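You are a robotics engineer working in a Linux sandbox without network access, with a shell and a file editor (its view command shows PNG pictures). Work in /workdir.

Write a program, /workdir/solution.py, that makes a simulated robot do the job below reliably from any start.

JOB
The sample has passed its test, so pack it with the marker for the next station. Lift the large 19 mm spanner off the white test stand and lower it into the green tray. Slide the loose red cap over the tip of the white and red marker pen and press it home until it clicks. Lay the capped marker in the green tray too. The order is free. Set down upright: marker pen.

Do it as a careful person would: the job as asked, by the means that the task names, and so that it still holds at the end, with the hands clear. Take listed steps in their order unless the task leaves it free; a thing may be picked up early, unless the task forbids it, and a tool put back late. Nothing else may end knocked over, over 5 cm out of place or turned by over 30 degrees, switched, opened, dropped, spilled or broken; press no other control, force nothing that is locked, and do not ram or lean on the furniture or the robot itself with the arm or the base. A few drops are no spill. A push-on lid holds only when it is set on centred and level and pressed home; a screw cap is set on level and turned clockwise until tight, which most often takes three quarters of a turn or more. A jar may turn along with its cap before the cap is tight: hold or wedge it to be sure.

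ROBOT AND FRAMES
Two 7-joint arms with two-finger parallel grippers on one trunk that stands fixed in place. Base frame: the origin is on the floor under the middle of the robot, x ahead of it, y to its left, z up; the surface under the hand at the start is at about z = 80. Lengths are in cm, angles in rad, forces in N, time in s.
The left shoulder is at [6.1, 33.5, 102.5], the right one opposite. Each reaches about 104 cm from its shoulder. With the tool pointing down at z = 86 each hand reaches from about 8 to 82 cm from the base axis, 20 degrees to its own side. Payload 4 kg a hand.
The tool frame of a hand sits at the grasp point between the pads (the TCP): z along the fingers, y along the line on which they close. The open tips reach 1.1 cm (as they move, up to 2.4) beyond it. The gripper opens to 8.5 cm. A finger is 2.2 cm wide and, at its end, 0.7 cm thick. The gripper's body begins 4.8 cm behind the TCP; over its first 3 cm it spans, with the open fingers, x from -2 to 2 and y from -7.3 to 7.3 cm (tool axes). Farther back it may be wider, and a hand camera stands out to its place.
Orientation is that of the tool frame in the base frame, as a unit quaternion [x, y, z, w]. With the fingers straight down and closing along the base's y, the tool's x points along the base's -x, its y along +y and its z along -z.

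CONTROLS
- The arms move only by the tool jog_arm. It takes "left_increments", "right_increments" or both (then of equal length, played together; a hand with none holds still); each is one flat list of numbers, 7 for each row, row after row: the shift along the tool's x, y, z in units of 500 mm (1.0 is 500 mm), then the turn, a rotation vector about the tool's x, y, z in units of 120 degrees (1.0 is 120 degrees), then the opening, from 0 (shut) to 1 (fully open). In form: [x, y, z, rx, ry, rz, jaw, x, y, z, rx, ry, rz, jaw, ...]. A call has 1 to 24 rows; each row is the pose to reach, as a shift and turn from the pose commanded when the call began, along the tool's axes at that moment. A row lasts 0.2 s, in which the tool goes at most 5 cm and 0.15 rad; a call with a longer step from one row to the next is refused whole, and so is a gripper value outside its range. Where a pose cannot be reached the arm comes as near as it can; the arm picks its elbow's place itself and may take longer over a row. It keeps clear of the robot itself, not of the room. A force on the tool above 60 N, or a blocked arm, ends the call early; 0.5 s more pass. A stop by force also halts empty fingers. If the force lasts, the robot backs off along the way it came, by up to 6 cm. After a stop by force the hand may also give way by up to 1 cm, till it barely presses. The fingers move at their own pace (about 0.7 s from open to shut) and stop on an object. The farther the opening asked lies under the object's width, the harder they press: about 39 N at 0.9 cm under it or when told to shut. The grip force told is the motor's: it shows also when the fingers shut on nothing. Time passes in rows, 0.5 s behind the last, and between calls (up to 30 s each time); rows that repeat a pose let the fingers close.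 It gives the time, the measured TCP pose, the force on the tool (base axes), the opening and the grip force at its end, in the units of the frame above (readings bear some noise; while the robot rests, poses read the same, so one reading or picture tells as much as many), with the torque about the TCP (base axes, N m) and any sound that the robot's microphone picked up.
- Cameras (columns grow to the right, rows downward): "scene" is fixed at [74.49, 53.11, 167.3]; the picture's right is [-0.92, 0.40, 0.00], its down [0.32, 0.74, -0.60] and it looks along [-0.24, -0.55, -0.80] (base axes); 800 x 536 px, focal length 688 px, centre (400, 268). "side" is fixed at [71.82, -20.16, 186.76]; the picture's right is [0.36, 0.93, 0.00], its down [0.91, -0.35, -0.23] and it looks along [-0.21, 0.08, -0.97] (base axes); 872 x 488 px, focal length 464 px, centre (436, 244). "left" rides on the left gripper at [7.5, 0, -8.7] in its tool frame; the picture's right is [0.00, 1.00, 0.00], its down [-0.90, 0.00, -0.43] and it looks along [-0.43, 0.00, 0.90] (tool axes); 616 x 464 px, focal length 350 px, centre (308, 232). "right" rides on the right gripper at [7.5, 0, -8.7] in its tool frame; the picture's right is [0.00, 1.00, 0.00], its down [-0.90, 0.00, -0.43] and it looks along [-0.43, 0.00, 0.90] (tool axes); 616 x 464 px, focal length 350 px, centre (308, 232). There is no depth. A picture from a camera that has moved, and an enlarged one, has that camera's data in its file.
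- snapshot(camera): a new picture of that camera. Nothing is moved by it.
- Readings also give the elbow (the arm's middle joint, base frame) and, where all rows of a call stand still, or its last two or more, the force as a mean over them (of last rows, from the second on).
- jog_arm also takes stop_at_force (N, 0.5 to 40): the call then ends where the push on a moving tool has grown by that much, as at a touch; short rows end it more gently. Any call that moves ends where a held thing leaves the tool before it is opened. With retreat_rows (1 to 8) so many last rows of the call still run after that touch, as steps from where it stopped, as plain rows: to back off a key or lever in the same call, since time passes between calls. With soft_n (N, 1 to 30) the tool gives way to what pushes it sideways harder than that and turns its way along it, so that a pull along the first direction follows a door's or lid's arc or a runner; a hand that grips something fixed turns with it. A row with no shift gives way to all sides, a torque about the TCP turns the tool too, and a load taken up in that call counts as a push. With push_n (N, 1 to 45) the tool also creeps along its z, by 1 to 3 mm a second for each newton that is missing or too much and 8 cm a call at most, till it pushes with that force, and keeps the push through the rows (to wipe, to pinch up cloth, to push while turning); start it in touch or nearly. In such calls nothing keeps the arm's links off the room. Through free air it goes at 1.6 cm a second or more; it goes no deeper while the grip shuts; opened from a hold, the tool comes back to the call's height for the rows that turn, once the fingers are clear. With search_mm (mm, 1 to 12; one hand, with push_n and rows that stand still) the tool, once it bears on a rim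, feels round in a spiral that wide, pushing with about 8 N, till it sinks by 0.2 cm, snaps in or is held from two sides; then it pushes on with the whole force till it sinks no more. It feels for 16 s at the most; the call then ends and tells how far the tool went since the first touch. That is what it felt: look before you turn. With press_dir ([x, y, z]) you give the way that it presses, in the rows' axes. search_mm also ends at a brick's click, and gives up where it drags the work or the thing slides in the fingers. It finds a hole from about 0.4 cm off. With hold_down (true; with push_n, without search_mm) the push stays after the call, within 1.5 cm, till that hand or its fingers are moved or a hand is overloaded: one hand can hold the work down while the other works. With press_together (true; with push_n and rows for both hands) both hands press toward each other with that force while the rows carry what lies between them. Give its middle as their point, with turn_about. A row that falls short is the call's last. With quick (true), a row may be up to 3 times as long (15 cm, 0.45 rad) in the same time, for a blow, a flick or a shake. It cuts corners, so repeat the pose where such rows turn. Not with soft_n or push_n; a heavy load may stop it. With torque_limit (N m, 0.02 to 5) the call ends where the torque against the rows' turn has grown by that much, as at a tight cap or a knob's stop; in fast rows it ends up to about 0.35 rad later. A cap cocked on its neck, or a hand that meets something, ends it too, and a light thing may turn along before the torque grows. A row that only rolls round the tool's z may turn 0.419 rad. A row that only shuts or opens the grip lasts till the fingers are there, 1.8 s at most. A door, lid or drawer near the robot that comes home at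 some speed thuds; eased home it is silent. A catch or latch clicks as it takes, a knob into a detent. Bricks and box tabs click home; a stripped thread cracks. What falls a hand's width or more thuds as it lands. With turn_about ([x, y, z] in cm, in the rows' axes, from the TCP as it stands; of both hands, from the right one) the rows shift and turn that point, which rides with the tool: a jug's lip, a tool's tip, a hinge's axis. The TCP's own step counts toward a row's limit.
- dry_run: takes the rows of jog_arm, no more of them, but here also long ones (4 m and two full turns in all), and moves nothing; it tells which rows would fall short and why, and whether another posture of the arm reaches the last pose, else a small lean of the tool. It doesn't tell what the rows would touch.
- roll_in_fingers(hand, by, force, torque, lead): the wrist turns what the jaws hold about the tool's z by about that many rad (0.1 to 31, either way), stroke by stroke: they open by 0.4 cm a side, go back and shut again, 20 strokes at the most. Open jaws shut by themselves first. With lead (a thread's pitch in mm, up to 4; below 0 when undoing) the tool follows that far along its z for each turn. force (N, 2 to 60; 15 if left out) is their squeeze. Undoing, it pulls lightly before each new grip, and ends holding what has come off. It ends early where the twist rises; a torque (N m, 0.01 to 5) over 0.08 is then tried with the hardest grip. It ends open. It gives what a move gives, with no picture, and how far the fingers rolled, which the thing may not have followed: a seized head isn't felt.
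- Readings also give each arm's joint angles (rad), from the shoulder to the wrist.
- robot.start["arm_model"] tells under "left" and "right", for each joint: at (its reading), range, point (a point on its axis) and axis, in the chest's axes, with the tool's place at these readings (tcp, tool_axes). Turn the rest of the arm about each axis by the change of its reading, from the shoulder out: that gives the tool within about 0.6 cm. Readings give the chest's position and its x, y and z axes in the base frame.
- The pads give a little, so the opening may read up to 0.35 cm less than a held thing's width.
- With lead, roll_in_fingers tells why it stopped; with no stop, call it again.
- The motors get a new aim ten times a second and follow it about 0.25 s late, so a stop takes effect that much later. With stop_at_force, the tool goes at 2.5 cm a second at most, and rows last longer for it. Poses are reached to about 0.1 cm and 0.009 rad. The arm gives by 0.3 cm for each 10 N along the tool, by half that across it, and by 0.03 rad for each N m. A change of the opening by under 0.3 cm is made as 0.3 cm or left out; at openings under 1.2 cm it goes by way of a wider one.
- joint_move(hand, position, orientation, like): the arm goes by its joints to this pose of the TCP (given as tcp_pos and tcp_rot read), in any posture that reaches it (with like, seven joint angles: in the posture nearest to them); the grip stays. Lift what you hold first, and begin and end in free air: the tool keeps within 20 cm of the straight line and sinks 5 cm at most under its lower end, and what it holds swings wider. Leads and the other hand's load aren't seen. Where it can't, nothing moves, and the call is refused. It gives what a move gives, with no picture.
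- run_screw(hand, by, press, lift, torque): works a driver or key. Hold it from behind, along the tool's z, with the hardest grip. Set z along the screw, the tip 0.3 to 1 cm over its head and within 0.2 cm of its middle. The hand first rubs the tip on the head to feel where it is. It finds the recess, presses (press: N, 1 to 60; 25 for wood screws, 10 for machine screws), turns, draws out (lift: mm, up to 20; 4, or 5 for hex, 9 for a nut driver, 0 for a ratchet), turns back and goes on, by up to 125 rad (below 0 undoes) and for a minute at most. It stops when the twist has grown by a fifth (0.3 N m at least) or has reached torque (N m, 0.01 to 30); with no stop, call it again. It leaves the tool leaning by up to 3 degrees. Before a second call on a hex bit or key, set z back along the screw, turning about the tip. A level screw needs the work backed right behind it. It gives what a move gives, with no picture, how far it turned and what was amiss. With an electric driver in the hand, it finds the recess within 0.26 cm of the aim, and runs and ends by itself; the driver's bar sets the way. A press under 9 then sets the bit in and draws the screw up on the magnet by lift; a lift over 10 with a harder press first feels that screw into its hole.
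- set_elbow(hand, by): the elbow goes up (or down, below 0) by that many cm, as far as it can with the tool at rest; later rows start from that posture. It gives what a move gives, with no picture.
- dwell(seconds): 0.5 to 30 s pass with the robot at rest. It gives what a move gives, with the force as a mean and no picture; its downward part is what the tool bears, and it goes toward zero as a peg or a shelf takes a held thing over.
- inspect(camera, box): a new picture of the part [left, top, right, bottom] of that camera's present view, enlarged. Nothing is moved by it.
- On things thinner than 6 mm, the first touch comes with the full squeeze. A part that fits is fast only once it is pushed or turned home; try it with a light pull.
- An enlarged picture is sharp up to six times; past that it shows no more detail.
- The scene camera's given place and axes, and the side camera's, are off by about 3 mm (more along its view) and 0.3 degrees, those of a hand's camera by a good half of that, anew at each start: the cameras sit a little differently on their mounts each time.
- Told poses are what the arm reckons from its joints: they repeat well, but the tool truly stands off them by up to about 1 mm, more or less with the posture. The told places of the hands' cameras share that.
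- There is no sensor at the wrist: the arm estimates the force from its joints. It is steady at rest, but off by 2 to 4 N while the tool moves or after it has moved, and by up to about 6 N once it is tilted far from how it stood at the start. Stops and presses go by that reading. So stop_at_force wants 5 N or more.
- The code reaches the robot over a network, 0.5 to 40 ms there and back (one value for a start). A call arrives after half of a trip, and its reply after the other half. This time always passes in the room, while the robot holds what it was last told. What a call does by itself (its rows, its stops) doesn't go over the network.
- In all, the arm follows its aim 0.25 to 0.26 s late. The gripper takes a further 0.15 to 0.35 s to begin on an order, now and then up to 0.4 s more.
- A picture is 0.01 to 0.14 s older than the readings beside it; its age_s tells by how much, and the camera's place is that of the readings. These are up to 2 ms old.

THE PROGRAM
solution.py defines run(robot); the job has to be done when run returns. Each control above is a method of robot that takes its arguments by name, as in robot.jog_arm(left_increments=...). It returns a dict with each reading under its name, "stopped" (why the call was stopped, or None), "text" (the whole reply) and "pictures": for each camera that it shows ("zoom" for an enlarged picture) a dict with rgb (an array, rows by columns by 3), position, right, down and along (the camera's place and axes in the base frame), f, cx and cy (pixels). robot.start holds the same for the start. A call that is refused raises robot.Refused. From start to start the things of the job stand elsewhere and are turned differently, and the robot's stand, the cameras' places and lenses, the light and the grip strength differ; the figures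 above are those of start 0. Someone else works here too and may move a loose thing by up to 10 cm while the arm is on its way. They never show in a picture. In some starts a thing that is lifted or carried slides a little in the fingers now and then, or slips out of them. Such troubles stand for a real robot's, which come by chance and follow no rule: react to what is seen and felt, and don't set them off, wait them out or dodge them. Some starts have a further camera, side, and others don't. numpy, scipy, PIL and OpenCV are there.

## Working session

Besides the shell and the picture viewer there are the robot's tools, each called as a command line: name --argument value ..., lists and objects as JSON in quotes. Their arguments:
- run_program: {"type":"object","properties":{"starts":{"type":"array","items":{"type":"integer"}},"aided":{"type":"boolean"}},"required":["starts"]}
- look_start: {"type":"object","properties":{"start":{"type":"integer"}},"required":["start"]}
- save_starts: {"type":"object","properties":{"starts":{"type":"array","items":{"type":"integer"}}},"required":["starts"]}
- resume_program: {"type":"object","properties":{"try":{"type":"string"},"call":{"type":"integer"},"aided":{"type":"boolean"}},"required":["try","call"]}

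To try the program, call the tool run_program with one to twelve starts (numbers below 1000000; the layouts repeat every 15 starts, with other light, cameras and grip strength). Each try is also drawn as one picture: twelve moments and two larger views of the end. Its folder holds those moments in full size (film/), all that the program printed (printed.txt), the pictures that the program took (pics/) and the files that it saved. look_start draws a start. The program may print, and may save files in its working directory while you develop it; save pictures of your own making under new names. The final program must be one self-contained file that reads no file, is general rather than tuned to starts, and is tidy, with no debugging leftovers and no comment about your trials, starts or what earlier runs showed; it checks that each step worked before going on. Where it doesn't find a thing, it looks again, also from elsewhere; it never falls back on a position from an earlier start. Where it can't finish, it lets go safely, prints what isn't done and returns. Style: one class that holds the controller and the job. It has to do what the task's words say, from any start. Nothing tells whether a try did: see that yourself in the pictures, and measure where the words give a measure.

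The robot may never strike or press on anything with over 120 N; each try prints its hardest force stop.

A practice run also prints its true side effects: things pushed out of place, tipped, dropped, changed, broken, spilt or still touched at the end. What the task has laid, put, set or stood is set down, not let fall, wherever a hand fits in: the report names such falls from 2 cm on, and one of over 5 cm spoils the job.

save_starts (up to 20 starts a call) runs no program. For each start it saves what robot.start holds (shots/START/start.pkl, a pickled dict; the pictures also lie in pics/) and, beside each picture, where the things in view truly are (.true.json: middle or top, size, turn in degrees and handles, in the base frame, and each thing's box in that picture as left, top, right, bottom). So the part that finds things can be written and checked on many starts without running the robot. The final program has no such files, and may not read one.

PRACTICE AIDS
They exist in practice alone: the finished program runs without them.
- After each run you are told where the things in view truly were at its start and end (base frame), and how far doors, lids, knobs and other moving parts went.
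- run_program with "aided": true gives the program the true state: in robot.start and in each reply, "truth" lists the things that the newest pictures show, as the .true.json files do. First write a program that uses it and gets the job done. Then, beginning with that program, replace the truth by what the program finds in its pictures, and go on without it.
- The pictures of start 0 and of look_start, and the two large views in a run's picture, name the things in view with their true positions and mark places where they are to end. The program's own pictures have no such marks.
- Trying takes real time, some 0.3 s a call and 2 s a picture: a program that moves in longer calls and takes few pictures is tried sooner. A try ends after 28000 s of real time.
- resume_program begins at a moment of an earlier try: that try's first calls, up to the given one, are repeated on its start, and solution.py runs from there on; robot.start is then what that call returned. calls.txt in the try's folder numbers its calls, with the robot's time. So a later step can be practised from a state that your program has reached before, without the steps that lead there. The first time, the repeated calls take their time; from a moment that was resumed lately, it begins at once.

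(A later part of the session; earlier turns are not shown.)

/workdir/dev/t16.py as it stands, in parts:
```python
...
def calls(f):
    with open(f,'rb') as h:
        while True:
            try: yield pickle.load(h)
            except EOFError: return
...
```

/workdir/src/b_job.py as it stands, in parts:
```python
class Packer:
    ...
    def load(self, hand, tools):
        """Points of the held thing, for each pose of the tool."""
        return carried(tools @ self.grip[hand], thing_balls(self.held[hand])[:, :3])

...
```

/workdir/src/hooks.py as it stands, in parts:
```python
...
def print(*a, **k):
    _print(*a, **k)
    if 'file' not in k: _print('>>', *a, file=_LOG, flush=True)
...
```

run_program --starts '[403,408,43,52,301,233]' --aided true

```text
start 403: the program ran to its end; ended at 347 s after 244 calls; force stops 0; side effects: none; picture: runs/050_start403/film.png
truly, at the start (base frame, cm): spanner middle [83.2, -27.9, 85.6], turned -82.0 degrees; pass tray top [71.0, 32.5, 80.4], turned 160.0 degrees; marker pen middle [66.9, -6.9, 80.9], turned -90.0 degrees; marker cap middle [60.9, -17.0, 82.2], turned -90.0 degrees; bottle cap middle [70.2, -33.0, 88.8], turned -123.0 degrees; bottle cap middle [69.7, -38.0, 88.8], turned -98.0 degrees; nickel electrolyte bottle middle [70.2, -33.0, 84.7], turned -123.0 degrees; chrome electrolyte bottle middle [69.7, -38.0, 84.7], turned -98.0 degrees; water beaker middle [69.0, -43.4, 83.1], turned -138.0 degrees; balance knob middle [77.4, -8.3, 86.5], turned to 0.0 degrees (shut -120.0, open 120.0); waste beaker middle [68.5, -49.6, 83.1], turned -140.0 degrees; test cell middle [86.3, -30.4, 97.1], slid to -0.2 (shut -0.2, open 0.4); rubber pad middle [82.5, -28.8, 84.5], turned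 -90.0 degrees; right tilt foot middle [77.7, -9.3, 81.9], turned to -0.0 degrees (shut 0.0, open 95.0); end point knob middle [77.5, -1.9, 86.3], turned to 0.0 degrees (shut -60.0, open 60.0); list key middle [78.5, 1.3, 87.9], slid to -0.0 (shut 0.0, open 0.2)
truly, at the end (base frame, cm): spanner middle [70.6, 32.3, 80.9], turned 12.0 degrees; pass tray top [71.0, 32.5, 80.4], turned 160.0 degrees; marker pen middle [63.4, 41.7, 86.3], turned -62.0 degrees; marker cap middle [63.5, 41.7, 91.4], turned 92.0 degrees; bottle cap middle [69.7, -38.0, 88.8], turned -98.0 degrees; bottle cap middle [70.2, -33.0, 88.8], turned -123.0 degrees; chrome electrolyte bottle middle [69.7, -38.0, 84.7], turned -98.0 degrees; nickel electrolyte bottle middle [70.2, -33.0, 84.7], turned -123.0 degrees; water beaker middle [69.0, -43.4, 83.1], turned -138.0 degrees; waste beaker middle [68.5, -49.6, 83.1], turned -140.0 degrees; pass tray middle [71.0, 32.5, 83.0], turned 160.0 degrees; test cell middle [86.3, -30.4, 97.1], slid to -0.2 (shut -0.2, open 0.4); rubber pad middle [82.5, -28.8, 84.5], turned -90.0 degrees; test head middle [92.0, -28.7, 101.9], slid to 9.0 (shut 0.0, open 10.0); pipette plunger middle [81.0, 55.8, 81.5], slid to -0.0 (shut 0.0, open 1.5); anvil middle [62.8, -80.0, 112.9], slid to -0.0 (shut -3.0, open 3.5)
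truly, parts that move: balance knob turns from -120 (shut) to 120 (open) degrees: 0 at the start, 0 to 0 on the way, 0 at the end; test cell slides from -2 (shut) to 4 (open) mm: -2 at the start, -2 to -2 on the way, -2 at the end; right tilt foot turns from 0 (shut) to 95 (open) degrees: -0 at the start, -0 to -0 on the way, -0 at the end; end point knob turns from -60 (shut) to 60 (open) degrees: 0 at the start, 0 to 0 on the way, 0 at the end; list key slides from 0 (shut) to 2 (open) mm: -0 at the start, -0 to -0 on the way, -0 at the end; stop key slides from 0 (shut) to 2 (open) mm: -0 at the start, -0 to -0 on the way, -0 at the end; save key slides from 0 (shut) to 2 (open) mm: -0 at the start, -0 to -0 on the way, -0 at the end; start key slides from 0 (shut) to 2 (open) mm: -0 at the start, -0 to -0 on the way, -0 at the end
Setback: the cap slipped out of the left hand.
Setback: the cap slipped out of the left hand.
Setback: the cap slipped out of the left hand.
Setback: the cap slipped out of the left hand.
Done.
calls 244 pictures 57 time 347.1

start 408: the program ran to its end; ended at 553 s after 789 calls; force stops 0; side effects: none; picture: runs/050_start408/film.png
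truly, at the start (base frame, cm): spanner middle [78.2, -17.9, 85.6], turned -82.0 degrees; pass tray top [55.9, 38.4, 80.4], turned -71.0 degrees; marker pen middle [61.9, 3.1, 80.9], turned -90.0 degrees; anvil middle [57.8, -70.0, 112.9], slid to -0.0 (shut -3.0, open 3.5); handwheel middle [57.4, -70.0, 100.9], turned to -0.0 degrees (shut -1350.0, open 1560.0); pass tray middle [55.9, 38.4, 83.0], turned -71.0 degrees; stop key middle [73.7, 15.0, 87.9], slid to -0.0 (shut 0.0, open 0.2); list key middle [73.5, 11.3, 87.9], slid to -0.0 (shut 0.0, open 0.2); save key middle [73.4, 15.0, 85.7], slid to -0.0 (shut 0.0, open 0.2); start key middle [73.3, 13.1, 85.7], slid to -0.0 (shut 0.0, open 0.2); mode key middle [73.3, 11.3, 85.7], slid to -0.0 (shut 0.0, open 0.2); end point knob middle [72.5, 8.1, 86.3], turned to 0.0 degrees (shut -60.0, open 60.0); marker cap middle [55.9, -7.0, 82.2], turned -90.0 degrees; left tilt foot middle [73.4, 25.5, 81.9], turned to -0.0 degrees (shut 0.0, open 95.0); load lever middle [61.6, -83.9, 94.2], turned to -0.0 degrees (shut 0.0, open 60.0); waste beaker middle [63.5, -39.6, 83.1], turned -140.0 degrees
truly, at the end (base frame, cm): spanner middle [78.2, -17.9, 85.6], turned -82.0 degrees; pass tray top [55.9, 38.4, 80.4], turned -71.0 degrees; marker pen middle [58.7, 49.5, 86.3], turned -72.0 degrees; marker cap middle [58.8, 49.6, 91.4], turned 156.0 degrees; bottle cap middle [64.7, -28.0, 88.8], turned -98.0 degrees; bottle cap middle [65.2, -23.0, 88.8], turned -123.0 degrees; waste beaker middle [63.5, -39.6, 83.1], turned -140.0 degrees; pass tray middle [55.9, 38.4, 83.0], turned -71.0 degrees; water beaker middle [64.0, -33.4, 83.1], turned -138.0 degrees; chrome electrolyte bottle middle [64.7, -28.0, 84.7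], turned -98.0 degrees; anvil middle [57.8, -70.0, 112.9], slid to -0.0 (shut -3.0, open 3.5); nickel electrolyte bottle middle [65.2, -23.0, 84.7], turned -123.0 degrees; handwheel middle [57.4, -70.0, 100.9], turned to -0.0 degrees (shut -1350.0, open 1560.0); test cell middle [81.3, -20.4, 97.1], slid to -0.2 (shut -0.2, open 0.4); test head middle [87.0, -18.7, 101.9], slid to 9.0 (shut 0.0, open 10.0); rubber pad middle [77.5, -18.8, 84.5], turned -90.0 degrees
truly, parts that move: anvil slides from -30 (shut) to 35 (open) mm: -0 at the start, -0 to -0 on the way, -0 at the end; handwheel turns from -1350 (shut) to 1560 (open) degrees: -0 at the start, -0 to -0 on the way, -0 at the end; stop key slides from 0 (shut) to 2 (open) mm: -0 at the start, -0 to -0 on the way, -0 at the end; list key slides from 0 (shut) to 2 (open) mm: -0 at the start, -0 to -0 on the way, -0 at the end; save key slides from 0 (shut) to 2 (open) mm: -0 at the start, -0 to -0 on the way, -0 at the end; start key slides from 0 (shut) to 2 (open) mm: -0 at the start, -0 to -0 on the way, -0 at the end; mode key slides from 0 (shut) to 2 (open) mm: -0 at the start, -0 to -0 on the way, -0 at the end; end point knob turns from -60 (shut) to 60 (open) degrees: 0 at the start, 0 to 0 on the way, 0 at the end
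he cap slipped out of the left hand.
Setback: the left hand has no free way.
Setback: the left hand has no free way.
Setback: the left hand has no free way.
Setback: the left hand has no free way.
Setback: the left hand has no free way.
Setback: the left hand has no free way.
Setback: the left hand has no free way.
Setback: the left hand has no free way.
Setback: the left hand has no free way.
Setback: the left hand has no free way.
Setback: the left hand has no free way.
Setback: the left hand has no free way.
Setback: the right arm didn't get there (stopped in row 8 (right hand): the arm was blocked (hand on the other arm); the commanded pose is now the measured one).
Setback: the left hand has no free way.
Setback: the left hand has no free way.
Setback: the left hand has no free way.
Setback: the left hand has no free way.
Setback: the left hand has no free way.
Setback: the left hand has no free way.
Setback: the left hand has no free way.
Setback: the left hand has no free way.
Setback: the left hand has no free way.
Setback: the left hand has no free way.
Setback: the left hand has no free way.
Setback: the left hand has no free way.
Setback: the right arm didn't get there (stopped in row 8 (right hand): the arm was blocked; the commanded pose is now the measured one).
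Setback: the left hand has no free way.
Setback: the left hand has no free way.
Setback: the left hand has no free way.
Setback: the left hand has no free way.
Setback: the left hand has no free way.
Setback: the left hand has no free way.
Setback: the left hand has no free way.
Setback: the left hand has no free way.
Setback: the left hand has no free way.
Setback: the left hand has no free way.
Setback: the left hand has no free way.
Setback: the left hand has no free way.
Setback: the right arm didn't get there (stopped in row 8 (right hand): the arm was blocked (hand on the other arm); the commanded pose is now the measured one).
Setback: the left hand has no free way.
Setback: the left hand has no free way.
Setback: the left hand has no free way.
Setback: the left hand has no free way.
Setback: the left hand has no free way.
Setback: the left hand has no free way.
Setback: the left hand has no free way.
Setback: the left hand has no free way.
Setback: the left hand has no free way.
Setback: the left hand has no free way.
Setback: the left hand has no free way.
Setback: the left hand has no free way.
Not done: the spanner does not lie in the tray.
calls 789 pictures 67 time 553.3

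start 43: the program ran to its end; ended at 217 s after 135 calls; force stops 0; side effects: none; picture: runs/050_start43/film.png
truly, at the start (base frame, cm): spanner middle [83.2, -27.9, 85.6], turned -82.0 degrees; pass tray top [71.0, 32.5, 80.4], turned 160.0 degrees; marker pen middle [66.9, -6.9, 80.9], turned -90.0 degrees; bottle cap middle [70.2, -33.0, 88.8], turned -123.0 degrees; bottle cap middle [69.7, -38.0, 88.8], turned -98.0 degrees; marker cap middle [60.9, -17.0, 82.2], turned -90.0 degrees; pass tray middle [71.0, 32.5, 83.0], turned 160.0 degrees; stop key middle [78.7, 5.0, 87.9], slid to -0.0 (shut 0.0, open 0.2); nickel electrolyte bottle middle [70.2, -33.0, 84.7], turned -123.0 degrees; chrome electrolyte bottle middle [69.7, -38.0, 84.7], turned -98.0 degrees; save key middle [78.4, 5.0, 85.7], slid to -0.0 (shut 0.0, open 0.2); left tilt foot middle [78.4, 15.5, 81.9], turned to -0.0 degrees (shut 0.0, open 95.0); list key middle [78.5, 1.3, 87.9], slid to -0.0 (shut 0.0, open 0.2); start key middle [78.3, 3.1, 85.7], slid to -0.0 (shut 0.0, open 0.2); mode key middle [78.3, 1.3, 85.7], slid to -0.0 (shut 0.0, open 0.2); water beaker middle [69.0, -43.4, 83.1], turned -138.0 degrees
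truly, at the end (base frame, cm): spanner middle [71.0, 32.8, 80.9], turned 12.0 degrees; pass tray top [71.0, 32.5, 80.4], turned 160.0 degrees; marker pen middle [64.0, 42.3, 86.3], turned -93.0 degrees; marker cap middle [64.1, 42.4, 91.4], turned 100.0 degrees; bottle cap middle [69.7, -38.0, 88.8], turned -98.0 degrees; bottle cap middle [70.2, -33.0, 88.8], turned -123.0 degrees; chrome electrolyte bottle middle [69.7, -38.0, 84.7], turned -98.0 degrees; nickel electrolyte bottle middle [70.2, -33.0, 84.7], turned -123.0 degrees; water beaker middle [69.0, -43.4, 83.1], turned -138.0 degrees; waste beaker middle [68.5, -49.6, 83.1], turned -140.0 degrees; pass tray middle [71.0, 32.5, 83.0], turned 160.0 degrees; test cell middle [86.3, -30.4, 97.1], slid to -0.2 (shut -0.2, open 0.4); rubber pad middle [82.5, -28.8, 84.5], turned -90.0 degrees; test head middle [92.0, -28.7, 101.9], slid to 9.0 (shut 0.0, open 10.0); pipette plunger middle [81.0, 55.8, 81.5], slid to -0.0 (shut 0.0, open 1.5); anvil middle [62.8, -80.0, 112.9], slid to -0.0 (shut -3.0, open 3.5)
truly, parts that move: stop key slides from 0 (shut) to 2 (open) mm: -0 at the start, -0 to -0 on the way, -0 at the end; save key slides from 0 (shut) to 2 (open) mm: -0 at the start, -0 to -0 on the way, -0 at the end; left tilt foot turns from 0 (shut) to 95 (open) degrees: -0 at the start, -0 to -0 on the way, -0 at the end; list key slides from 0 (shut) to 2 (open) mm: -0 at the start, -0 to -0 on the way, -0 at the end; start key slides from 0 (shut) to 2 (open) mm: -0 at the start, -0 to -0 on the way, -0 at the end; mode key slides from 0 (shut) to 2 (open) mm: -0 at the start, -0 to -0 on the way, -0 at the end; end point knob turns from -60 (shut) to 60 (open) degrees: 0 at the start, 0 to 0 on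 the way, 0 at the end; balance knob turns from -120 (shut) to 120 (open) degrees: 0 at the start, 0 to 0 on the way, 0 at the end
Done.
calls 135 pictures 32 time 217.2

start 52: the program ran to its end; ended at 302 s after 202 calls; force stops 0; side effects: none; picture: runs/050_start52/film.png
truly, at the start (base frame, cm): spanner middle [73.2, -22.9, 85.6], turned -82.0 degrees; pass tray top [62.6, 37.1, 80.4], turned -17.0 degrees; marker pen middle [56.9, -1.9, 80.9], turned -90.0 degrees; handwheel middle [52.4, -75.0, 100.9], turned to -0.0 degrees (shut -1350.0, open 1560.0); anvil middle [52.8, -75.0, 112.9], slid to -0.0 (shut -3.0, open 3.5); stop key middle [68.7, 10.0, 87.9], slid to -0.0 (shut 0.0, open 0.2); list key middle [68.5, 6.3, 87.9], slid to -0.0 (shut 0.0, open 0.2); save key middle [68.4, 10.0, 85.7], slid to -0.0 (shut 0.0, open 0.2); start key middle [68.3, 8.1, 85.7], slid to -0.0 (shut 0.0, open 0.2); end point knob middle [67.5, 3.2, 86.3], turned to 0.0 degrees (shut -60.0, open 60.0); mode key middle [68.3, 6.3, 85.7], slid to -0.0 (shut 0.0, open 0.2); waste beaker middle [58.5, -44.6, 83.1], turned -140.0 degrees; reset button middle [67.4, -0.7, 86.0], slid to -0.0 (shut 0.0, open 0.2); balance knob middle [67.4, -3.3, 86.5], turned to 0.0 degrees (shut -120.0, open 120.0); left tilt foot middle [68.4, 20.5, 81.9], turned to -0.0 degrees (shut 0.0, open 95.0); marker cap middle [50.9, -12.0, 82.2], turned -90.0 degrees
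truly, at the end (base frame, cm): spanner middle [62.0, 36.9, 80.9], turned 15.0 degrees; pass tray top [62.6, 37.1, 80.4], turned -17.0 degrees; marker pen middle [55.0, 46.3, 86.3], turned 174.0 degrees; marker cap middle [54.9, 46.2, 91.4], turned -27.0 degrees; bottle cap middle [59.7, -33.0, 88.8], turned -98.0 degrees; bottle cap middle [60.2, -28.0, 88.8], turned -123.0 degrees; chrome electrolyte bottle middle [59.7, -33.0, 84.7], turned -98.0 degrees; test cell middle [76.3, -25.4, 97.1], slid to -0.2 (shut -0.2, open 0.4); water beaker middle [59.0, -38.3, 83.1], turned -138.0 degrees; waste beaker middle [58.5, -44.6, 83.1], turned -140.0 degrees; nickel electrolyte bottle middle [60.2, -28.0, 84.7], turned -123.0 degrees; pass tray middle [62.6, 37.1, 83.0], turned -17.0 degrees; test head middle [82.0, -23.6, 101.9], slid to 9.0 (shut 0.0, open 10.0); rubber pad middle [72.5, -23.8, 84.5], turned -90.0 degrees; left tilt foot middle [68.4, 20.5, 81.9], turned to -0.0 degrees (shut 0.0, open 95.0); anvil middle [52.8, -75.0, 112.9], slid to -0.0 (shut -3.0, open 3.5)
truly, parts that move: handwheel turns from -1350 (shut) to 1560 (open) degrees: -0 at the start, -0 to -0 on the way, -0 at the end; anvil slides from -30 (shut) to 35 (open) mm: -0 at the start, -0 to -0 on the way, -0 at the end; stop key slides from 0 (shut) to 2 (open) mm: -0 at the start, -0 to -0 on the way, -0 at the end; list key slides from 0 (shut) to 2 (open) mm: -0 at the start, -0 to -0 on the way, -0 at the end; save key slides from 0 (shut) to 2 (open) mm: -0 at the start, -0 to -0 on the way, -0 at the end; start key slides from 0 (shut) to 2 (open) mm: -0 at the start, -0 to -0 on the way, -0 at the end; end point knob turns from -60 (shut) to 60 (open) degrees: 0 at the start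, 0 to 0 on the way, 0 at the end; mode key slides from 0 (shut) to 2 (open) mm: -0 at the start, -0 to -0 on the way, -0 at the end
Setback: the cap slipped out of the left hand.
Setback: the marker slipped out of the right hand.
Done.
calls 202 pictures 45 time 301.9

start 301: the program ran to its end; ended at 308 s after 214 calls; force stops 0; side effects: none; picture: runs/050_start301/film.png
truly, at the start (base frame, cm): spanner middle [83.2, -17.9, 85.6], turned -82.0 degrees; pass tray top [69.2, 46.3, 80.4], turned -10.0 degrees; marker pen middle [66.9, 3.1, 80.9], turned -90.0 degrees; handwheel middle [62.4, -70.0, 100.9], turned to -0.0 degrees (shut -1350.0, open 1560.0); anvil middle [62.8, -70.0, 112.9], slid to -0.0 (shut -3.0, open 3.5); load lever middle [66.6, -83.9, 94.2], turned to -0.0 degrees (shut 0.0, open 60.0); waste beaker middle [68.5, -39.6, 83.1], turned -140.0 degrees; marker cap middle [60.9, -7.0, 82.2], turned -90.0 degrees; stop key middle [78.7, 15.0, 87.9], slid to -0.0 (shut 0.0, open 0.2); water beaker middle [69.0, -33.4, 83.1], turned -138.0 degrees; list key middle [78.5, 11.3, 87.9], slid to -0.0 (shut 0.0, open 0.2)
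truly, at the end (base frame, cm): spanner middle [69.0, 46.1, 80.9], turned 22.0 degrees; pass tray top [69.2, 46.3, 80.4], turned -10.0 degrees; marker pen middle [60.7, 54.1, 86.3], turned -14.0 degrees; marker cap middle [60.8, 54.2, 91.4], turned 125.0 degrees; bottle cap middle [69.7, -28.0, 88.8], turned -98.0 degrees; waste beaker middle [68.5, -39.6, 83.1], turned -140.0 degrees; bottle cap middle [70.2, -23.0, 88.8], turned -123.0 degrees; water beaker middle [69.0, -33.4, 83.1], turned -138.0 degrees; chrome electrolyte bottle middle [69.7, -28.0, 84.7], turned -98.0 degrees; pass tray middle [69.2, 46.3, 83.0], turned -10.0 degrees; anvil middle [62.8, -70.0, 112.9], slid to -0.0 (shut -3.0, open 3.5); handwheel middle [62.4, -70.0, 100.9], turned to -0.0 degrees (shut -1350.0, open 1560.0); nickel electrolyte bottle middle [70.2, -23.0, 84.7], turned -123.0 degrees; test cell middle [86.3, -20.4, 97.1], slid to -0.2 (shut -0.2, open 0.4); left tilt foot middle [78.4, 25.5, 81.9], turned to -0.0 degrees (shut 0.0, open 95.0); rubber pad middle [82.6, -18.8, 84.5], turned -90.0 degrees
truly, parts that move: handwheel turns from -1350 (shut) to 1560 (open) degrees: -0 at the start, -0 to -0 on the way, -0 at the end; anvil slides from -30 (shut) to 35 (open) mm: -0 at the start, -0 to -0 on the way, -0 at the end; load lever turns from 0 (shut) to 60 (open) degrees: -0 at the start, -0 to -0 on the way, -0 at the end; stop key slides from 0 (shut) to 2 (open) mm: -0 at the start, -0 to -0 on the way, -0 at the end; list key slides from 0 (shut) to 2 (open) mm: -0 at the start, -0 to -0 on the way, -0 at the end; end point knob turns from -60 (shut) to 60 (open) degrees: 0 at the start, 0 to 0 on the way, 0 at the end; start key slides from 0 (shut) to 2 (open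) mm: -0 at the start, -0 to -0 on the way, -0 at the end; mode key slides from 0 (shut) to 2 (open) mm: -0 at the start, -0 to -0 on the way, -0 at the end
Setback: the marker slipped out of the right hand.
Setback: the spanner slipped out of the right hand.
Done.
calls 214 pictures 47 time 307.7

start 233: the program ran to its end; ended at 306 s after 209 calls; force stops 0; side effects: none; picture: runs/050_start233/film.png
truly, at the start (base frame, cm): spanner middle [73.2, -27.9, 85.6], turned -82.0 degrees; pass tray top [51.6, 24.6, 80.4], turned -99.0 degrees; marker pen middle [56.9, -6.9, 80.9], turned -90.0 degrees; anvil middle [52.8, -80.0, 112.9], slid to -0.0 (shut -3.0, open 3.5); handwheel middle [52.4, -80.0, 100.9], turned to -0.0 degrees (shut -1350.0, open 1560.0); pass tray middle [51.6, 24.6, 83.0], turned -99.0 degrees; stop key middle [68.7, 5.0, 87.9], slid to -0.0 (shut 0.0, open 0.2); list key middle [68.5, 1.3, 87.9], slid to -0.0 (shut 0.0, open 0.2); save key middle [68.4, 5.0, 85.7], slid to -0.0 (shut 0.0, open 0.2); start key middle [68.3, 3.1, 85.7], slid to -0.0 (shut 0.0, open 0.2); mode key middle [68.3, 1.3, 85.7], slid to -0.0 (shut 0.0, open 0.2); end point knob middle [67.5, -1.9, 86.3], turned to 0.0 degrees (shut -60.0, open 60.0); left tilt foot middle [68.4, 15.5, 81.9], turned to -0.0 degrees (shut 0.0, open 95.0); balance knob middle [67.4, -8.3, 86.5], turned to 0.0 degrees (shut -120.0, open 120.0); marker cap middle [50.9, -17.0, 82.2], turned -90.0 degrees; waste beaker middle [58.5, -49.6, 83.1], turned -140.0 degrees
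truly, at the end (base frame, cm): spanner middle [51.6, 24.6, 80.9], turned -67.0 degrees; pass tray top [51.6, 24.6, 80.4], turned -99.0 degrees; marker pen middle [59.4, 33.0, 86.3], turned 70.0 degrees; marker cap middle [59.4, 33.1, 91.4], turned -150.0 degrees; bottle cap middle [59.7, -38.0, 88.8], turned -98.0 degrees; bottle cap middle [60.2, -33.0, 88.8], turned -123.0 degrees; test cell middle [76.3, -30.4, 97.1], slid to -0.2 (shut -0.2, open 0.4); chrome electrolyte bottle middle [59.7, -38.0, 84.7], turned -98.0 degrees; nickel electrolyte bottle middle [60.2, -33.0, 84.7], turned -123.0 degrees; water beaker middle [59.0, -43.4, 83.1], turned -138.0 degrees; test head middle [82.0, -28.7, 101.9], slid to 9.0 (shut 0.0, open 10.0); waste beaker middle [58.5, -49.6, 83.1], turned -140.0 degrees; rubber pad middle [72.5, -28.8, 84.5], turned -90.0 degrees; pass tray middle [51.6, 24.6, 83.0], turned -99.0 degrees; test stand middle [79.1, -24.7, 94.4], turned -90.0 degrees; left tilt foot middle [68.4, 15.5, 81.9], turned to -0.0 degrees (shut 0.0, open 95.0)
truly, parts that move: anvil slides from -30 (shut) to 35 (open) mm: -0 at the start, -0 to -0 on the way, -0 at the end; handwheel turns from -1350 (shut) to 1560 (open) degrees: -0 at the start, -0 to -0 on the way, -0 at the end; stop key slides from 0 (shut) to 2 (open) mm: -0 at the start, -0 to -0 on the way, -0 at the end; list key slides from 0 (shut) to 2 (open) mm: -0 at the start, -0 to -0 on the way, -0 at the end; save key slides from 0 (shut) to 2 (open) mm: -0 at the start, -0 to -0 on the way, -0 at the end; start key slides from 0 (shut) to 2 (open) mm: -0 at the start, -0 to -0 on the way, -0 at the end; mode key slides from 0 (shut) to 2 (open) mm: -0 at the start, -0 to -0 on the way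, -0 at the end; end point knob turns from -60 (shut) to 60 (open) degrees: 0 at the start, 0 to 0 on the way, 0 at the end
Setback: the cap slipped out of the left hand.
Setback: the marker met something on its way down.
Setback: the marker has slid too far between the fingers.
Done.
calls 209 pictures 44 time 305.5
```

```bash
cd /workdir; grep -v "sight_joint\|close_in\|seize\|stop_at_force\|search" runs/050_start408/log.txt | cut -c1-210 | awk '/ dry /{n++; if(n>2) next} !/ dry /{n=0} {print}' | head -48
```

```text
#16 20s survey pad [ 78.57579077 -18.59143003  85.15      ] cpu 10.6
#26 43s pick left cap True grip (0.21 0.00 2.00 h180.0 e-74.6) w 1.95 cpu 0.4
   #28 jog left [] [56.76, -5.96, 92.03] F [0.4, 0.3, -1.1] w 0.0 stopped in row 4 (left hand): the held thing left the tool
>> Setback: the cap slipped out of the left hand.
#51 74s pick left cap True grip (0.21 0.00 1.99 h180.0 e-75.5) w 1.77 cpu 1.4
   #53 jog left [] [60.87, 2.14, 91.94] F [0.3, -0.3, -1.0] w 0.0 stopped in row 9 (left hand): the held thing left the tool
>> Setback: the cap slipped out of the left hand.
   hollow 0.71 [-15.   4.  16.]
#65 90s find_mouth (59.14 -2.15 80.90 h55.8 e0.0) true ([58.7, -2.1, 80.8], 146.0, 90, 65) cpu 0.2
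#75 104s pick left cap True grip (0.32 0.00 2.33 h180.0 e-29.8) w 1.77 cpu 1.7
   #77 jog left [] [57.62, 23.7, 91.26] F [0.7, -0.7, -1.7] w 0.0 stopped in row 18 (left hand): the held thing left the tool
>> Setback: the cap slipped out of the left hand.
   hollow -0.01 [-14.  -7.  16.]
#89 120s find_mouth (66.77 25.84 80.90 h-155.7 e0.0) true ([66.4, 25.7, 80.8], -68.0, 90, 89) cpu 0.2
#99 132s pick left cap True grip (0.55 0.00 2.76 h-180.0 e-14.9) w 1.77 cpu 1.6
   #100 dry right hand would fall short: (row 14: joint 1 at its end (1 is at the shoulder); short by 0.3 cm and 0.0 rad; another posture of t
   #101 dry right hand would fall short: (row 16: joint 1 at its end (1 is at the shoulder); short by 1.7 cm and 0.017 rad; another posture of
   #111 jog right [] [61.22, 2.83, 83.23] F [1.1, 0.2, -0.2] w 4.03 right hand out of reach, approached as far as the arm can: row 1 (row 1: joint 1 at its end (1 is at the shoulder); short by 0.5 cm and 0.017 
   #113 jog right [] [61.37, 2.66, 85.31] F [-0.9, 0.2, -0.2] w 0.0 right hand out of reach, approached as far as the arm can: row 5 (row 5: joint 1 at its end (1 is at the shoulder); short by 0.5 cm and 0.0 ra
>> Setback: the marker slipped out of the right hand.
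   #124 dry right hand would fall short: (row 10: joint 1 at its end (1 is at the shoulder); short by 0.6 cm and 0.035 rad; another posture of
   #125 dry right hand would fall short: (row 21: joint 1 at its end (1 is at the shoulder); short by 1.2 cm and 0.0 rad; another posture of t
>> Setback: the right hand didn't get hold of the marker.
   #165 dry right hand would fall short: (row 22: joint 5, 7 at its end (1 is at the shoulder); short by 1.4 cm and 0.89 rad; another posture 
   #166 dry right hand would fall short: (row 22: joint 5, 7 at its end (1 is at the shoulder); short by 1.4 cm and 0.89 rad; another posture 
#181 205s pick right marker True grip (0.01 0.00 1.86 h-0.0 e5.3) w 1.79 cpu 2.3
#181 205s meeting (55.59 2.56 85.97 h60.0 e20.0) right z [-0.45  0.64 -0.63] left z [ 0.59 -0.35 -0.73] cpu 1.5
   #183 jog right [] [55.21, 2.77, 86.3] F [0.0, 0.8, -1.1] w 0.0 stopped in row 11 (right hand): the held thing left the tool
>> Setback: the marker slipped out of the right hand.
#203 236s pick right marker True grip (0.45 0.00 1.91 h0.0 e9.9) w 1.79 cpu 1.7
#203 236s meeting (55.59 -2.44 85.97 h60.0 e20.0) right z [-0.4   0.69 -0.6 ] left z [ 0.59 -0.35 -0.73] cpu 1.5
#206 240s look_in_hand right True grip (0.52 0.00 2.00 h-0.0 e11.8) at (55.57 -2.39 85.95 h61.3 e19.1) [] true ([55.6, -2.5, 86.0], 159.0, 69, 206) cpu 0.4
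   #210 jog left [] [58.44, 13.46, 91.48] F [1.1, 0.9, -1.1] w 0.0 stopped in row 22 (left hand): the held thing left the tool
>> Setback: the cap slipped out of the left hand.
   hollow 0.71 [-28.  17.  33.]
#223 272s find_mouth (65.97 14.00 80.90 h-24.5 e0.0) true ([65.7, 14.0, 80.8], 65.0, 90, 223) cpu 0.2
#233 286s pick left cap True grip (-0.29 0.00 1.91 h0.0 e10.0) w 2.0 cpu 1.4
#233 286s meeting (55.59 -7.44 85.97 h60.0 e20.0) right z [-0.18  0.66 -0.73] left z [ 0.9  -0.14 -0.4 ] cpu 1.4
#236 289s look_in_hand right True grip (0.48 0.00 2.04 h-0.0 e12.0) at (55.54 -7.51 85.91 h60.1 e19.6) [] true ([55.5, -7.6, 86.0], 152.0, 68, 236) cpu 0.3
   #249 jog left ['push_n', 'press_dir'] [56.17, -3.36, 88.43] F [2.0, -0.3, -0.6] w 2.0 heard: snap | stopped in row 7 (left hand): the arm was blocked (arm near the robot's body)
#252 313s look_in_hand left True grip (-5.39 0.00 1.25 h0.0 e9.8) at (55.47 -8.05 85.57 h58.6 e20.9) [] true ([55.1, -8.2, 85.5], 153.0, 68, 252) cpu 0.3
#254 317s cap_marker  cpu 3.5
   #255 dry left hand would fall short: (row 20: joint 2, 7 at its end (1 is at the shoulder); short by 1.8 cm and 0.611 rad; another posture 
   #256 dry left hand would fall short: (row 20: joint 2, 7 at its end (1 is at the shoulder); short by 1.8 cm and 0.611 rad; another posture 
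   REFUSED joint_move it found no way there; nothing moved
   #270 dry left hand would fall short: (row 20: joint 2, 3, 7 at its end (1 is at the shoulder); short by 1.3 cm and 0.367 rad; another postu
   #271 dry left hand would fall short: (row 20: joint 3, 7 at its end (1 is at the shoulder); short by 1.7 cm and 0.611 rad; another posture 
#277 321s put left tray=True False tray(56.09 38.47 80.00 h109.3 e0.0) spanner(78.46 -17.80 85.65 h-81.9 e0.0) cpu 1.0
```

View /workdir/runs/050_start408/film.png

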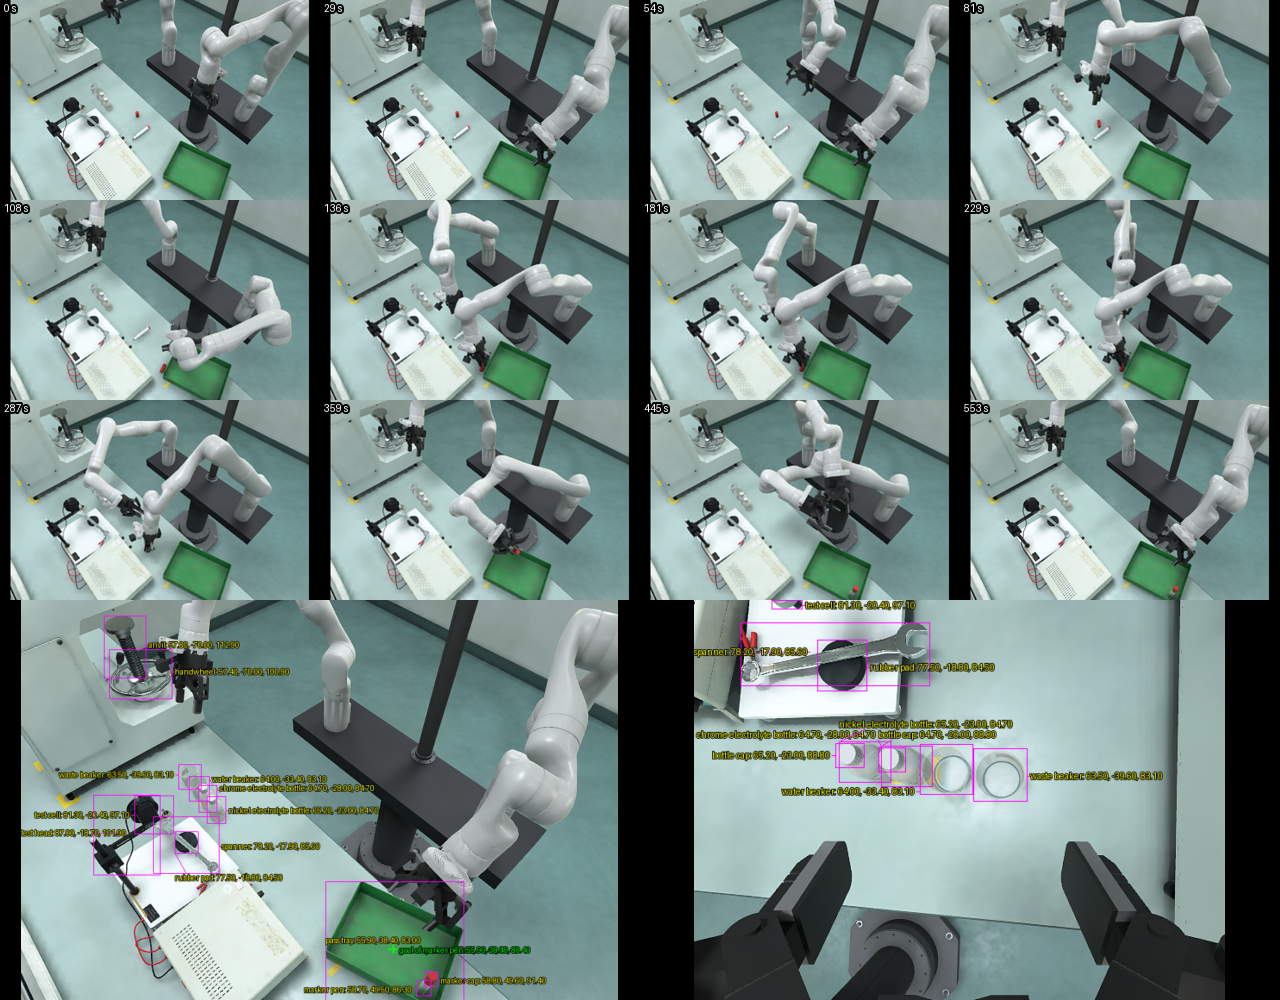

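```bash
cd /workdir; cat > dev/joints.py <<'E'
import pickle,sys,numpy as np
f=open(f'/workdir/runs/{sys.argv[1]}/calls.pkl','rb'); lo,hi=int(sys.argv[2]),int(sys.argv[3]); last={}
while True:
    try: n,name,kw,r=pickle.load(f)
    except EOFError: break
    if name=='dry_run' or not lo<=n<=hi: continue
    h=kw.get('hand') or ('left' if 'left_increments' in kw else 'right')
    if len(sys.argv)>4 and h!=sys.argv[4]: continue
    q=np.array(r[h+'_joint angles'])
    if h in last and abs(q-last[h]).max()<.25 and name=='jog_arm' and not r['stopped']: continue
    last[h]=q
    print(n,'%.0fs'%r['time_s'],name[:5],h,' '.join('%5.2f'%a for a in q),'tcp',np.round(r[h+'_tcp_pos']).astype(int),'elbow',np.round(r[h+'_elbow']).astype(int),(r['stopped'] or '')[:50])
E
python3 dev/joints.py 050_start408 17 800 left; grep -v "sight_joint\|close_in\|seize\|stop_at_force\|search" runs/050_start408/log.txt | sed -n '/^#277/,$p' | cut -c1-170 | awk '/ dry /{n++; if(n>1) next} !/ dry /{n=0} {print}' | head -24; python3 -c "
import pickle; s=pickle.load(open('shots/3/start.pkl','rb')); print(s['arm_model']['left']['range'])"
```

```text
18 34s jog_a left  0.52  0.87  0.06  0.83 -0.31  1.46 -1.49 tcp [58 -4 96] elbow [ 34  18 130] 
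23 40s jog_a left  0.56  0.97  0.05  1.00 -0.33  1.19 -1.46 tcp [56 -7 84] elbow [ 36  15 126] 
28 45s jog_a left  0.55  0.89  0.06  0.90 -0.32  1.36 -1.49 tcp [57 -6 92] elbow [ 34  16 129] stopped in row 4 (left hand): the held thing left 
30 49s jog_a left -0.33  0.20 -0.04  1.61 -0.36  0.94  0.45 tcp [ 57  39 109] elbow [ 14  36 144] 
43 65s jog_a left  0.52  0.87  0.07  0.82 -0.31  1.47 -1.49 tcp [58 -4 96] elbow [ 34  18 130] 
48 71s jog_a left  0.56  0.97  0.05  0.99 -0.33  1.20 -1.45 tcp [57 -7 84] elbow [ 36  15 126] 
53 76s jog_a left  0.41  0.90  0.07  0.90 -0.31  1.40 -1.36 tcp [61  2 92] elbow [ 36  20 129] stopped in row 9 (left hand): the held thing left 
55 81s jog_a left  0.58  0.61 -0.08  0.91  0.19  1.34 -0.17 tcp [ 60  -1 109] elbow [ 27  20 137] 
58 83s jog_a left -0.42  0.38 -0.65  1.68 -0.48  0.70  0.69 tcp [ 58  14 106] elbow [ 20  40 142] 
61 87s jog_a left  1.61  0.45  0.53  1.84  0.97  0.81 -1.28 tcp [ 45  -4 103] elbow [  6  15 140] 
64 90s jog_a left  1.53  0.99  0.56  1.63  0.96  0.80 -1.58 tcp [51 -6 87] elbow [  8  -2 125] 
67 95s jog_a left  0.02  1.21 -1.08  0.59  0.45  1.64  1.60 tcp [63  4 93] elbow [ 45  33 118] 
72 100s jog_a left  0.00  1.28 -1.06  0.90  0.48  1.31  1.51 tcp [59 -1 83] elbow [ 46  34 115] 
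77 108s jog_a left -0.48  1.11 -1.15  1.11  0.45  1.51  1.73 tcp [58 24 91] elbow [ 39  51 122] stopped in row 18 (left hand): the held thing left
79 112s jog_a left -0.46  0.39 -0.74  1.40  0.14  1.13  0.00 tcp [ 58  26 109] elbow [ 20  40 142] 
82 114s jog_a left  0.37  0.44 -0.54  1.45  0.81  1.36 -0.93 tcp [ 54  13 107] elbow [ 23  27 141] 
85 117s jog_a left  1.00  0.74 -0.38  1.73  1.21  1.64 -1.77 tcp [44  5 98] elbow [ 22  10 134] 
88 120s jog_a left  0.61  0.86 -0.20  1.99  1.72  1.21 -2.19 tcp [59 20 87] elbow [ 32  15 130] 
91 122s jog_a left  0.31  0.94 -0.41  0.89  0.76  1.59 -1.04 tcp [65 19 94] elbow [ 38  23 127] 
96 128s jog_a left  0.20  1.00 -0.39  1.14  0.84  1.31 -1.12 tcp [66 24 83] elbow [ 41  26 125] 
208 246s jog_a left  0.08  0.63 -0.48  1.62  0.78  0.90 -1.47 tcp [60 21 90] elbow [ 30  32 137] 
209 251s jog_a left -0.21  0.70 -0.95  1.77  1.14  0.89  0.42 tcp [59 18 91] elbow [ 32  39 135] 
210 256s jog_a left -0.36  0.77 -1.16  1.94  1.51  0.75  1.51 tcp [58 13 91] elbow [ 33  44 133] stopped in row 22 (left hand): the held thing left
212 261s jog_a left -0.71  0.74 -1.22  1.38  0.30  1.05  0.34 tcp [ 62  22 106] elbow [ 26  52 134] 
216 264s jog_a left -1.27  1.28 -1.42  1.67  0.12  0.82  0.65 tcp [57 35 98] elbow [ 17  72 115] 
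219 267s jog_a left -0.09  0.22 -0.81  1.74  0.62  0.82 -0.63 tcp [ 53  12 108] elbow [ 14  34 144] 
222 272s jog_a left -1.13  0.29 -0.49  2.31 -1.48  0.95  1.95 tcp [ 49  34 104] elbow [ 10  44 143] 
225 276s jog_a left  0.57  0.66  0.31  1.29 -0.08  1.02  0.13 tcp [63 13 94] elbow [ 28  19 136] 
238 294s jog_a left  0.69  0.58  0.24  1.90  0.80  0.17  1.22 tcp [60 11 88] elbow [ 24  19 138] 
239 299s jog_a left  1.57  1.33  1.54  2.17  0.81 -0.77  2.58 tcp [59  5 90] elbow [  7  -8 112] 
240 301s jog_a left  1.61  1.75  1.83  2.17  0.81 -0.99  2.83 tcp [60  3 91] elbow [ 6 -8 94] 
249 311s jog_a left  1.73  1.92  1.93  2.09  0.96 -0.99  2.51 tcp [56 -3 88] elbow [ 1 -6 88] stopped in row 7 (left hand): the arm was blocked 
268 321s jog_a left  1.67  1.46  2.23  1.91  1.39 -1.12  2.58 tcp [ 56  -3 110] elbow [  3  -9 107] 
279 325s jog_a left  1.06  1.39  1.77  1.08  1.76 -1.70  2.43 tcp [62  3 86] elbow [ 27  -2 110] 
285 333s jog_a left  1.06  1.44  1.73  1.13  1.72 -1.66  2.45 tcp [62  3 83] elbow [ 27  -3 108] stopped in row 16 (left hand): the force on the to
286 334s jog_a left  1.06  1.43  1.73  1.13  1.72 -1.66  2.45 tcp [62  3 83] elbow [ 27  -3 108] stopped in row 4 (left hand): the force on the too
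291 341s jog_a left  1.13  0.68  1.72  1.43  2.50 -1.63  2.82 tcp [ 50  26 110] elbow [ 19   9 135] 
294 345s jog_a left  0.60  1.11  1.11  0.61  1.99 -1.88  2.26 tcp [63  4 94] elbow [ 38  12 120] 
299 350s jog_a left  0.73  1.22  1.11  0.87  1.96 -1.66  2.39 tcp [62  2 83] elbow [ 36   7 116] 
304 359s jog_a left  0.81  1.29  1.57  1.02  2.67 -1.85  2.03 tcp [55 32 97] elbow [ 35   4 114] 
305 362s jog_a left  0.65  1.57  1.80  1.03  2.76 -1.59  1.76 tcp [59 48 99] elbow [ 40   9 102] 
314 378s jog_a left  0.65  1.69  1.73  1.02  2.71 -1.58  1.65 tcp [59 48 91] elbow [40  9 97] stopped in row 14 (left hand): the force on the to
315 379s jog_a left  0.65  1.69  1.73  1.01  2.71 -1.58  1.65 tcp [59 48 91] elbow [40  9 97] stopped in row 4 (left hand): the force on the too
317 383s jog_a left  0.57  1.60  1.72  0.49  2.75 -2.00  1.51 tcp [63 37 94] elbow [ 42  11 100] 
325 387s jog_a left  0.99  1.42  1.85  0.94  2.97 -2.00  1.82 tcp [ 50  26 110] elbow [ 30  -1 108] 
772 537s joint left  0.15  0.32  0.01  1.30 -0.01  1.52 -0.15 tcp [ 50  26 110] elbow [ 19  32 142] 
774 539s jog_a left -0.25  0.20  0.06  1.61 -0.38  0.95  0.46 tcp [ 57  39 109] elbow [ 14  36 144] 
#277 321s put left tray=True False tray(56.09 38.47 80.00 h109.3 e0.0) spanner(78.46 -17.80 85.65 h-81.9 e0.0) cpu 1.0
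#281 325s look_in_hand left True grip (-5.39 0.00 1.15 h-0.0 e8.9) at (57.95 -0.93 84.45 h45.0 e0.9) [] true ([57.7, -1.0, 84.5], 137.0, 89, 281) cpu 0.7
#289 338s put left tray=False True tray(56.09 38.47 80.00 h109.3 e0.0) spanner(78.46 -17.80 85.65 h-81.9 e0.0) pen(58.00 -1.00 80.90 h45.0 e0.0) cpu 1.6
   REFUSED joint_move it found no way there; nothing moved
#302 354s pick left pen True grip (-3.83 0.00 2.99 h-0.0 e-14.9) w 1.77 cpu 0.7
#310 369s look_in_hand left True grip (-4.04 0.00 3.15 h-0.0 e-14.1) at (58.66 49.83 94.60 h106.3 e89.5) [] true ([58.8, 49.6, 94.6], -72.0, 0, 310) cpu 0.5
#319 383s put left tray=True True spanner(78.46 -17.80 85.65 h-81.9 e0.0) tray(56.09 38.47 80.00 h109.3 e0.0) pen(58.80 49.81 86.30 h109.3 e90.0) cpu 1.3
   #320 dry left hand would fall short: (row 4: joint 5, 6 at its end (1 is at the shoulder); short by 0.6 cm and 0.0 rad; another posture of 
   REFUSED joint_move it found no way there; nothing moved
   #327 dry left hand would fall short: (row 2: joint 5, 6 at its end (1 is at the shoulder); short by 3.0 cm and 0.0 rad; another posture of 
>> Setback: the left hand has no free way.
   REFUSED joint_move it found no way there; nothing moved
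   #334 dry left hand would fall short: (row 2: joint 5, 6 at its end (1 is at the shoulder); short by 3.2 cm and 0.0 rad; another posture of 
>> Setback: the left hand has no free way.
   REFUSED joint_move it found no way there; nothing moved
   #341 dry left hand would fall short: (row 2: joint 5, 6 at its end (1 is at the shoulder); short by 3.2 cm and 0.0 rad; another posture of 
>> Setback: the left hand has no free way.
   REFUSED joint_move it found no way there; nothing moved
   #348 dry left hand would fall short: (row 2: joint 5, 6 at its end (1 is at the shoulder); short by 3.1 cm and 0.0 rad; another posture of 
>> Setback: the left hand has no free way.
   REFUSED joint_move it found no way there; nothing moved
   #355 dry left hand would fall short: (row 2: joint 5, 6 at its end (1 is at the shoulder); short by 3.0 cm and 0.0 rad; another posture of 
>> Setback: the left hand has no free way.
   REFUSED joint_move it found no way there; nothing moved
[[-3.05433, 3.05433], [-2.19911, 2.19911], [-3.05433, 3.05433], [0.03491, 2.53073], [-3.05433, 3.05433], [-2.04204, 2.04204], [-3.05433, 3.05433]]
```

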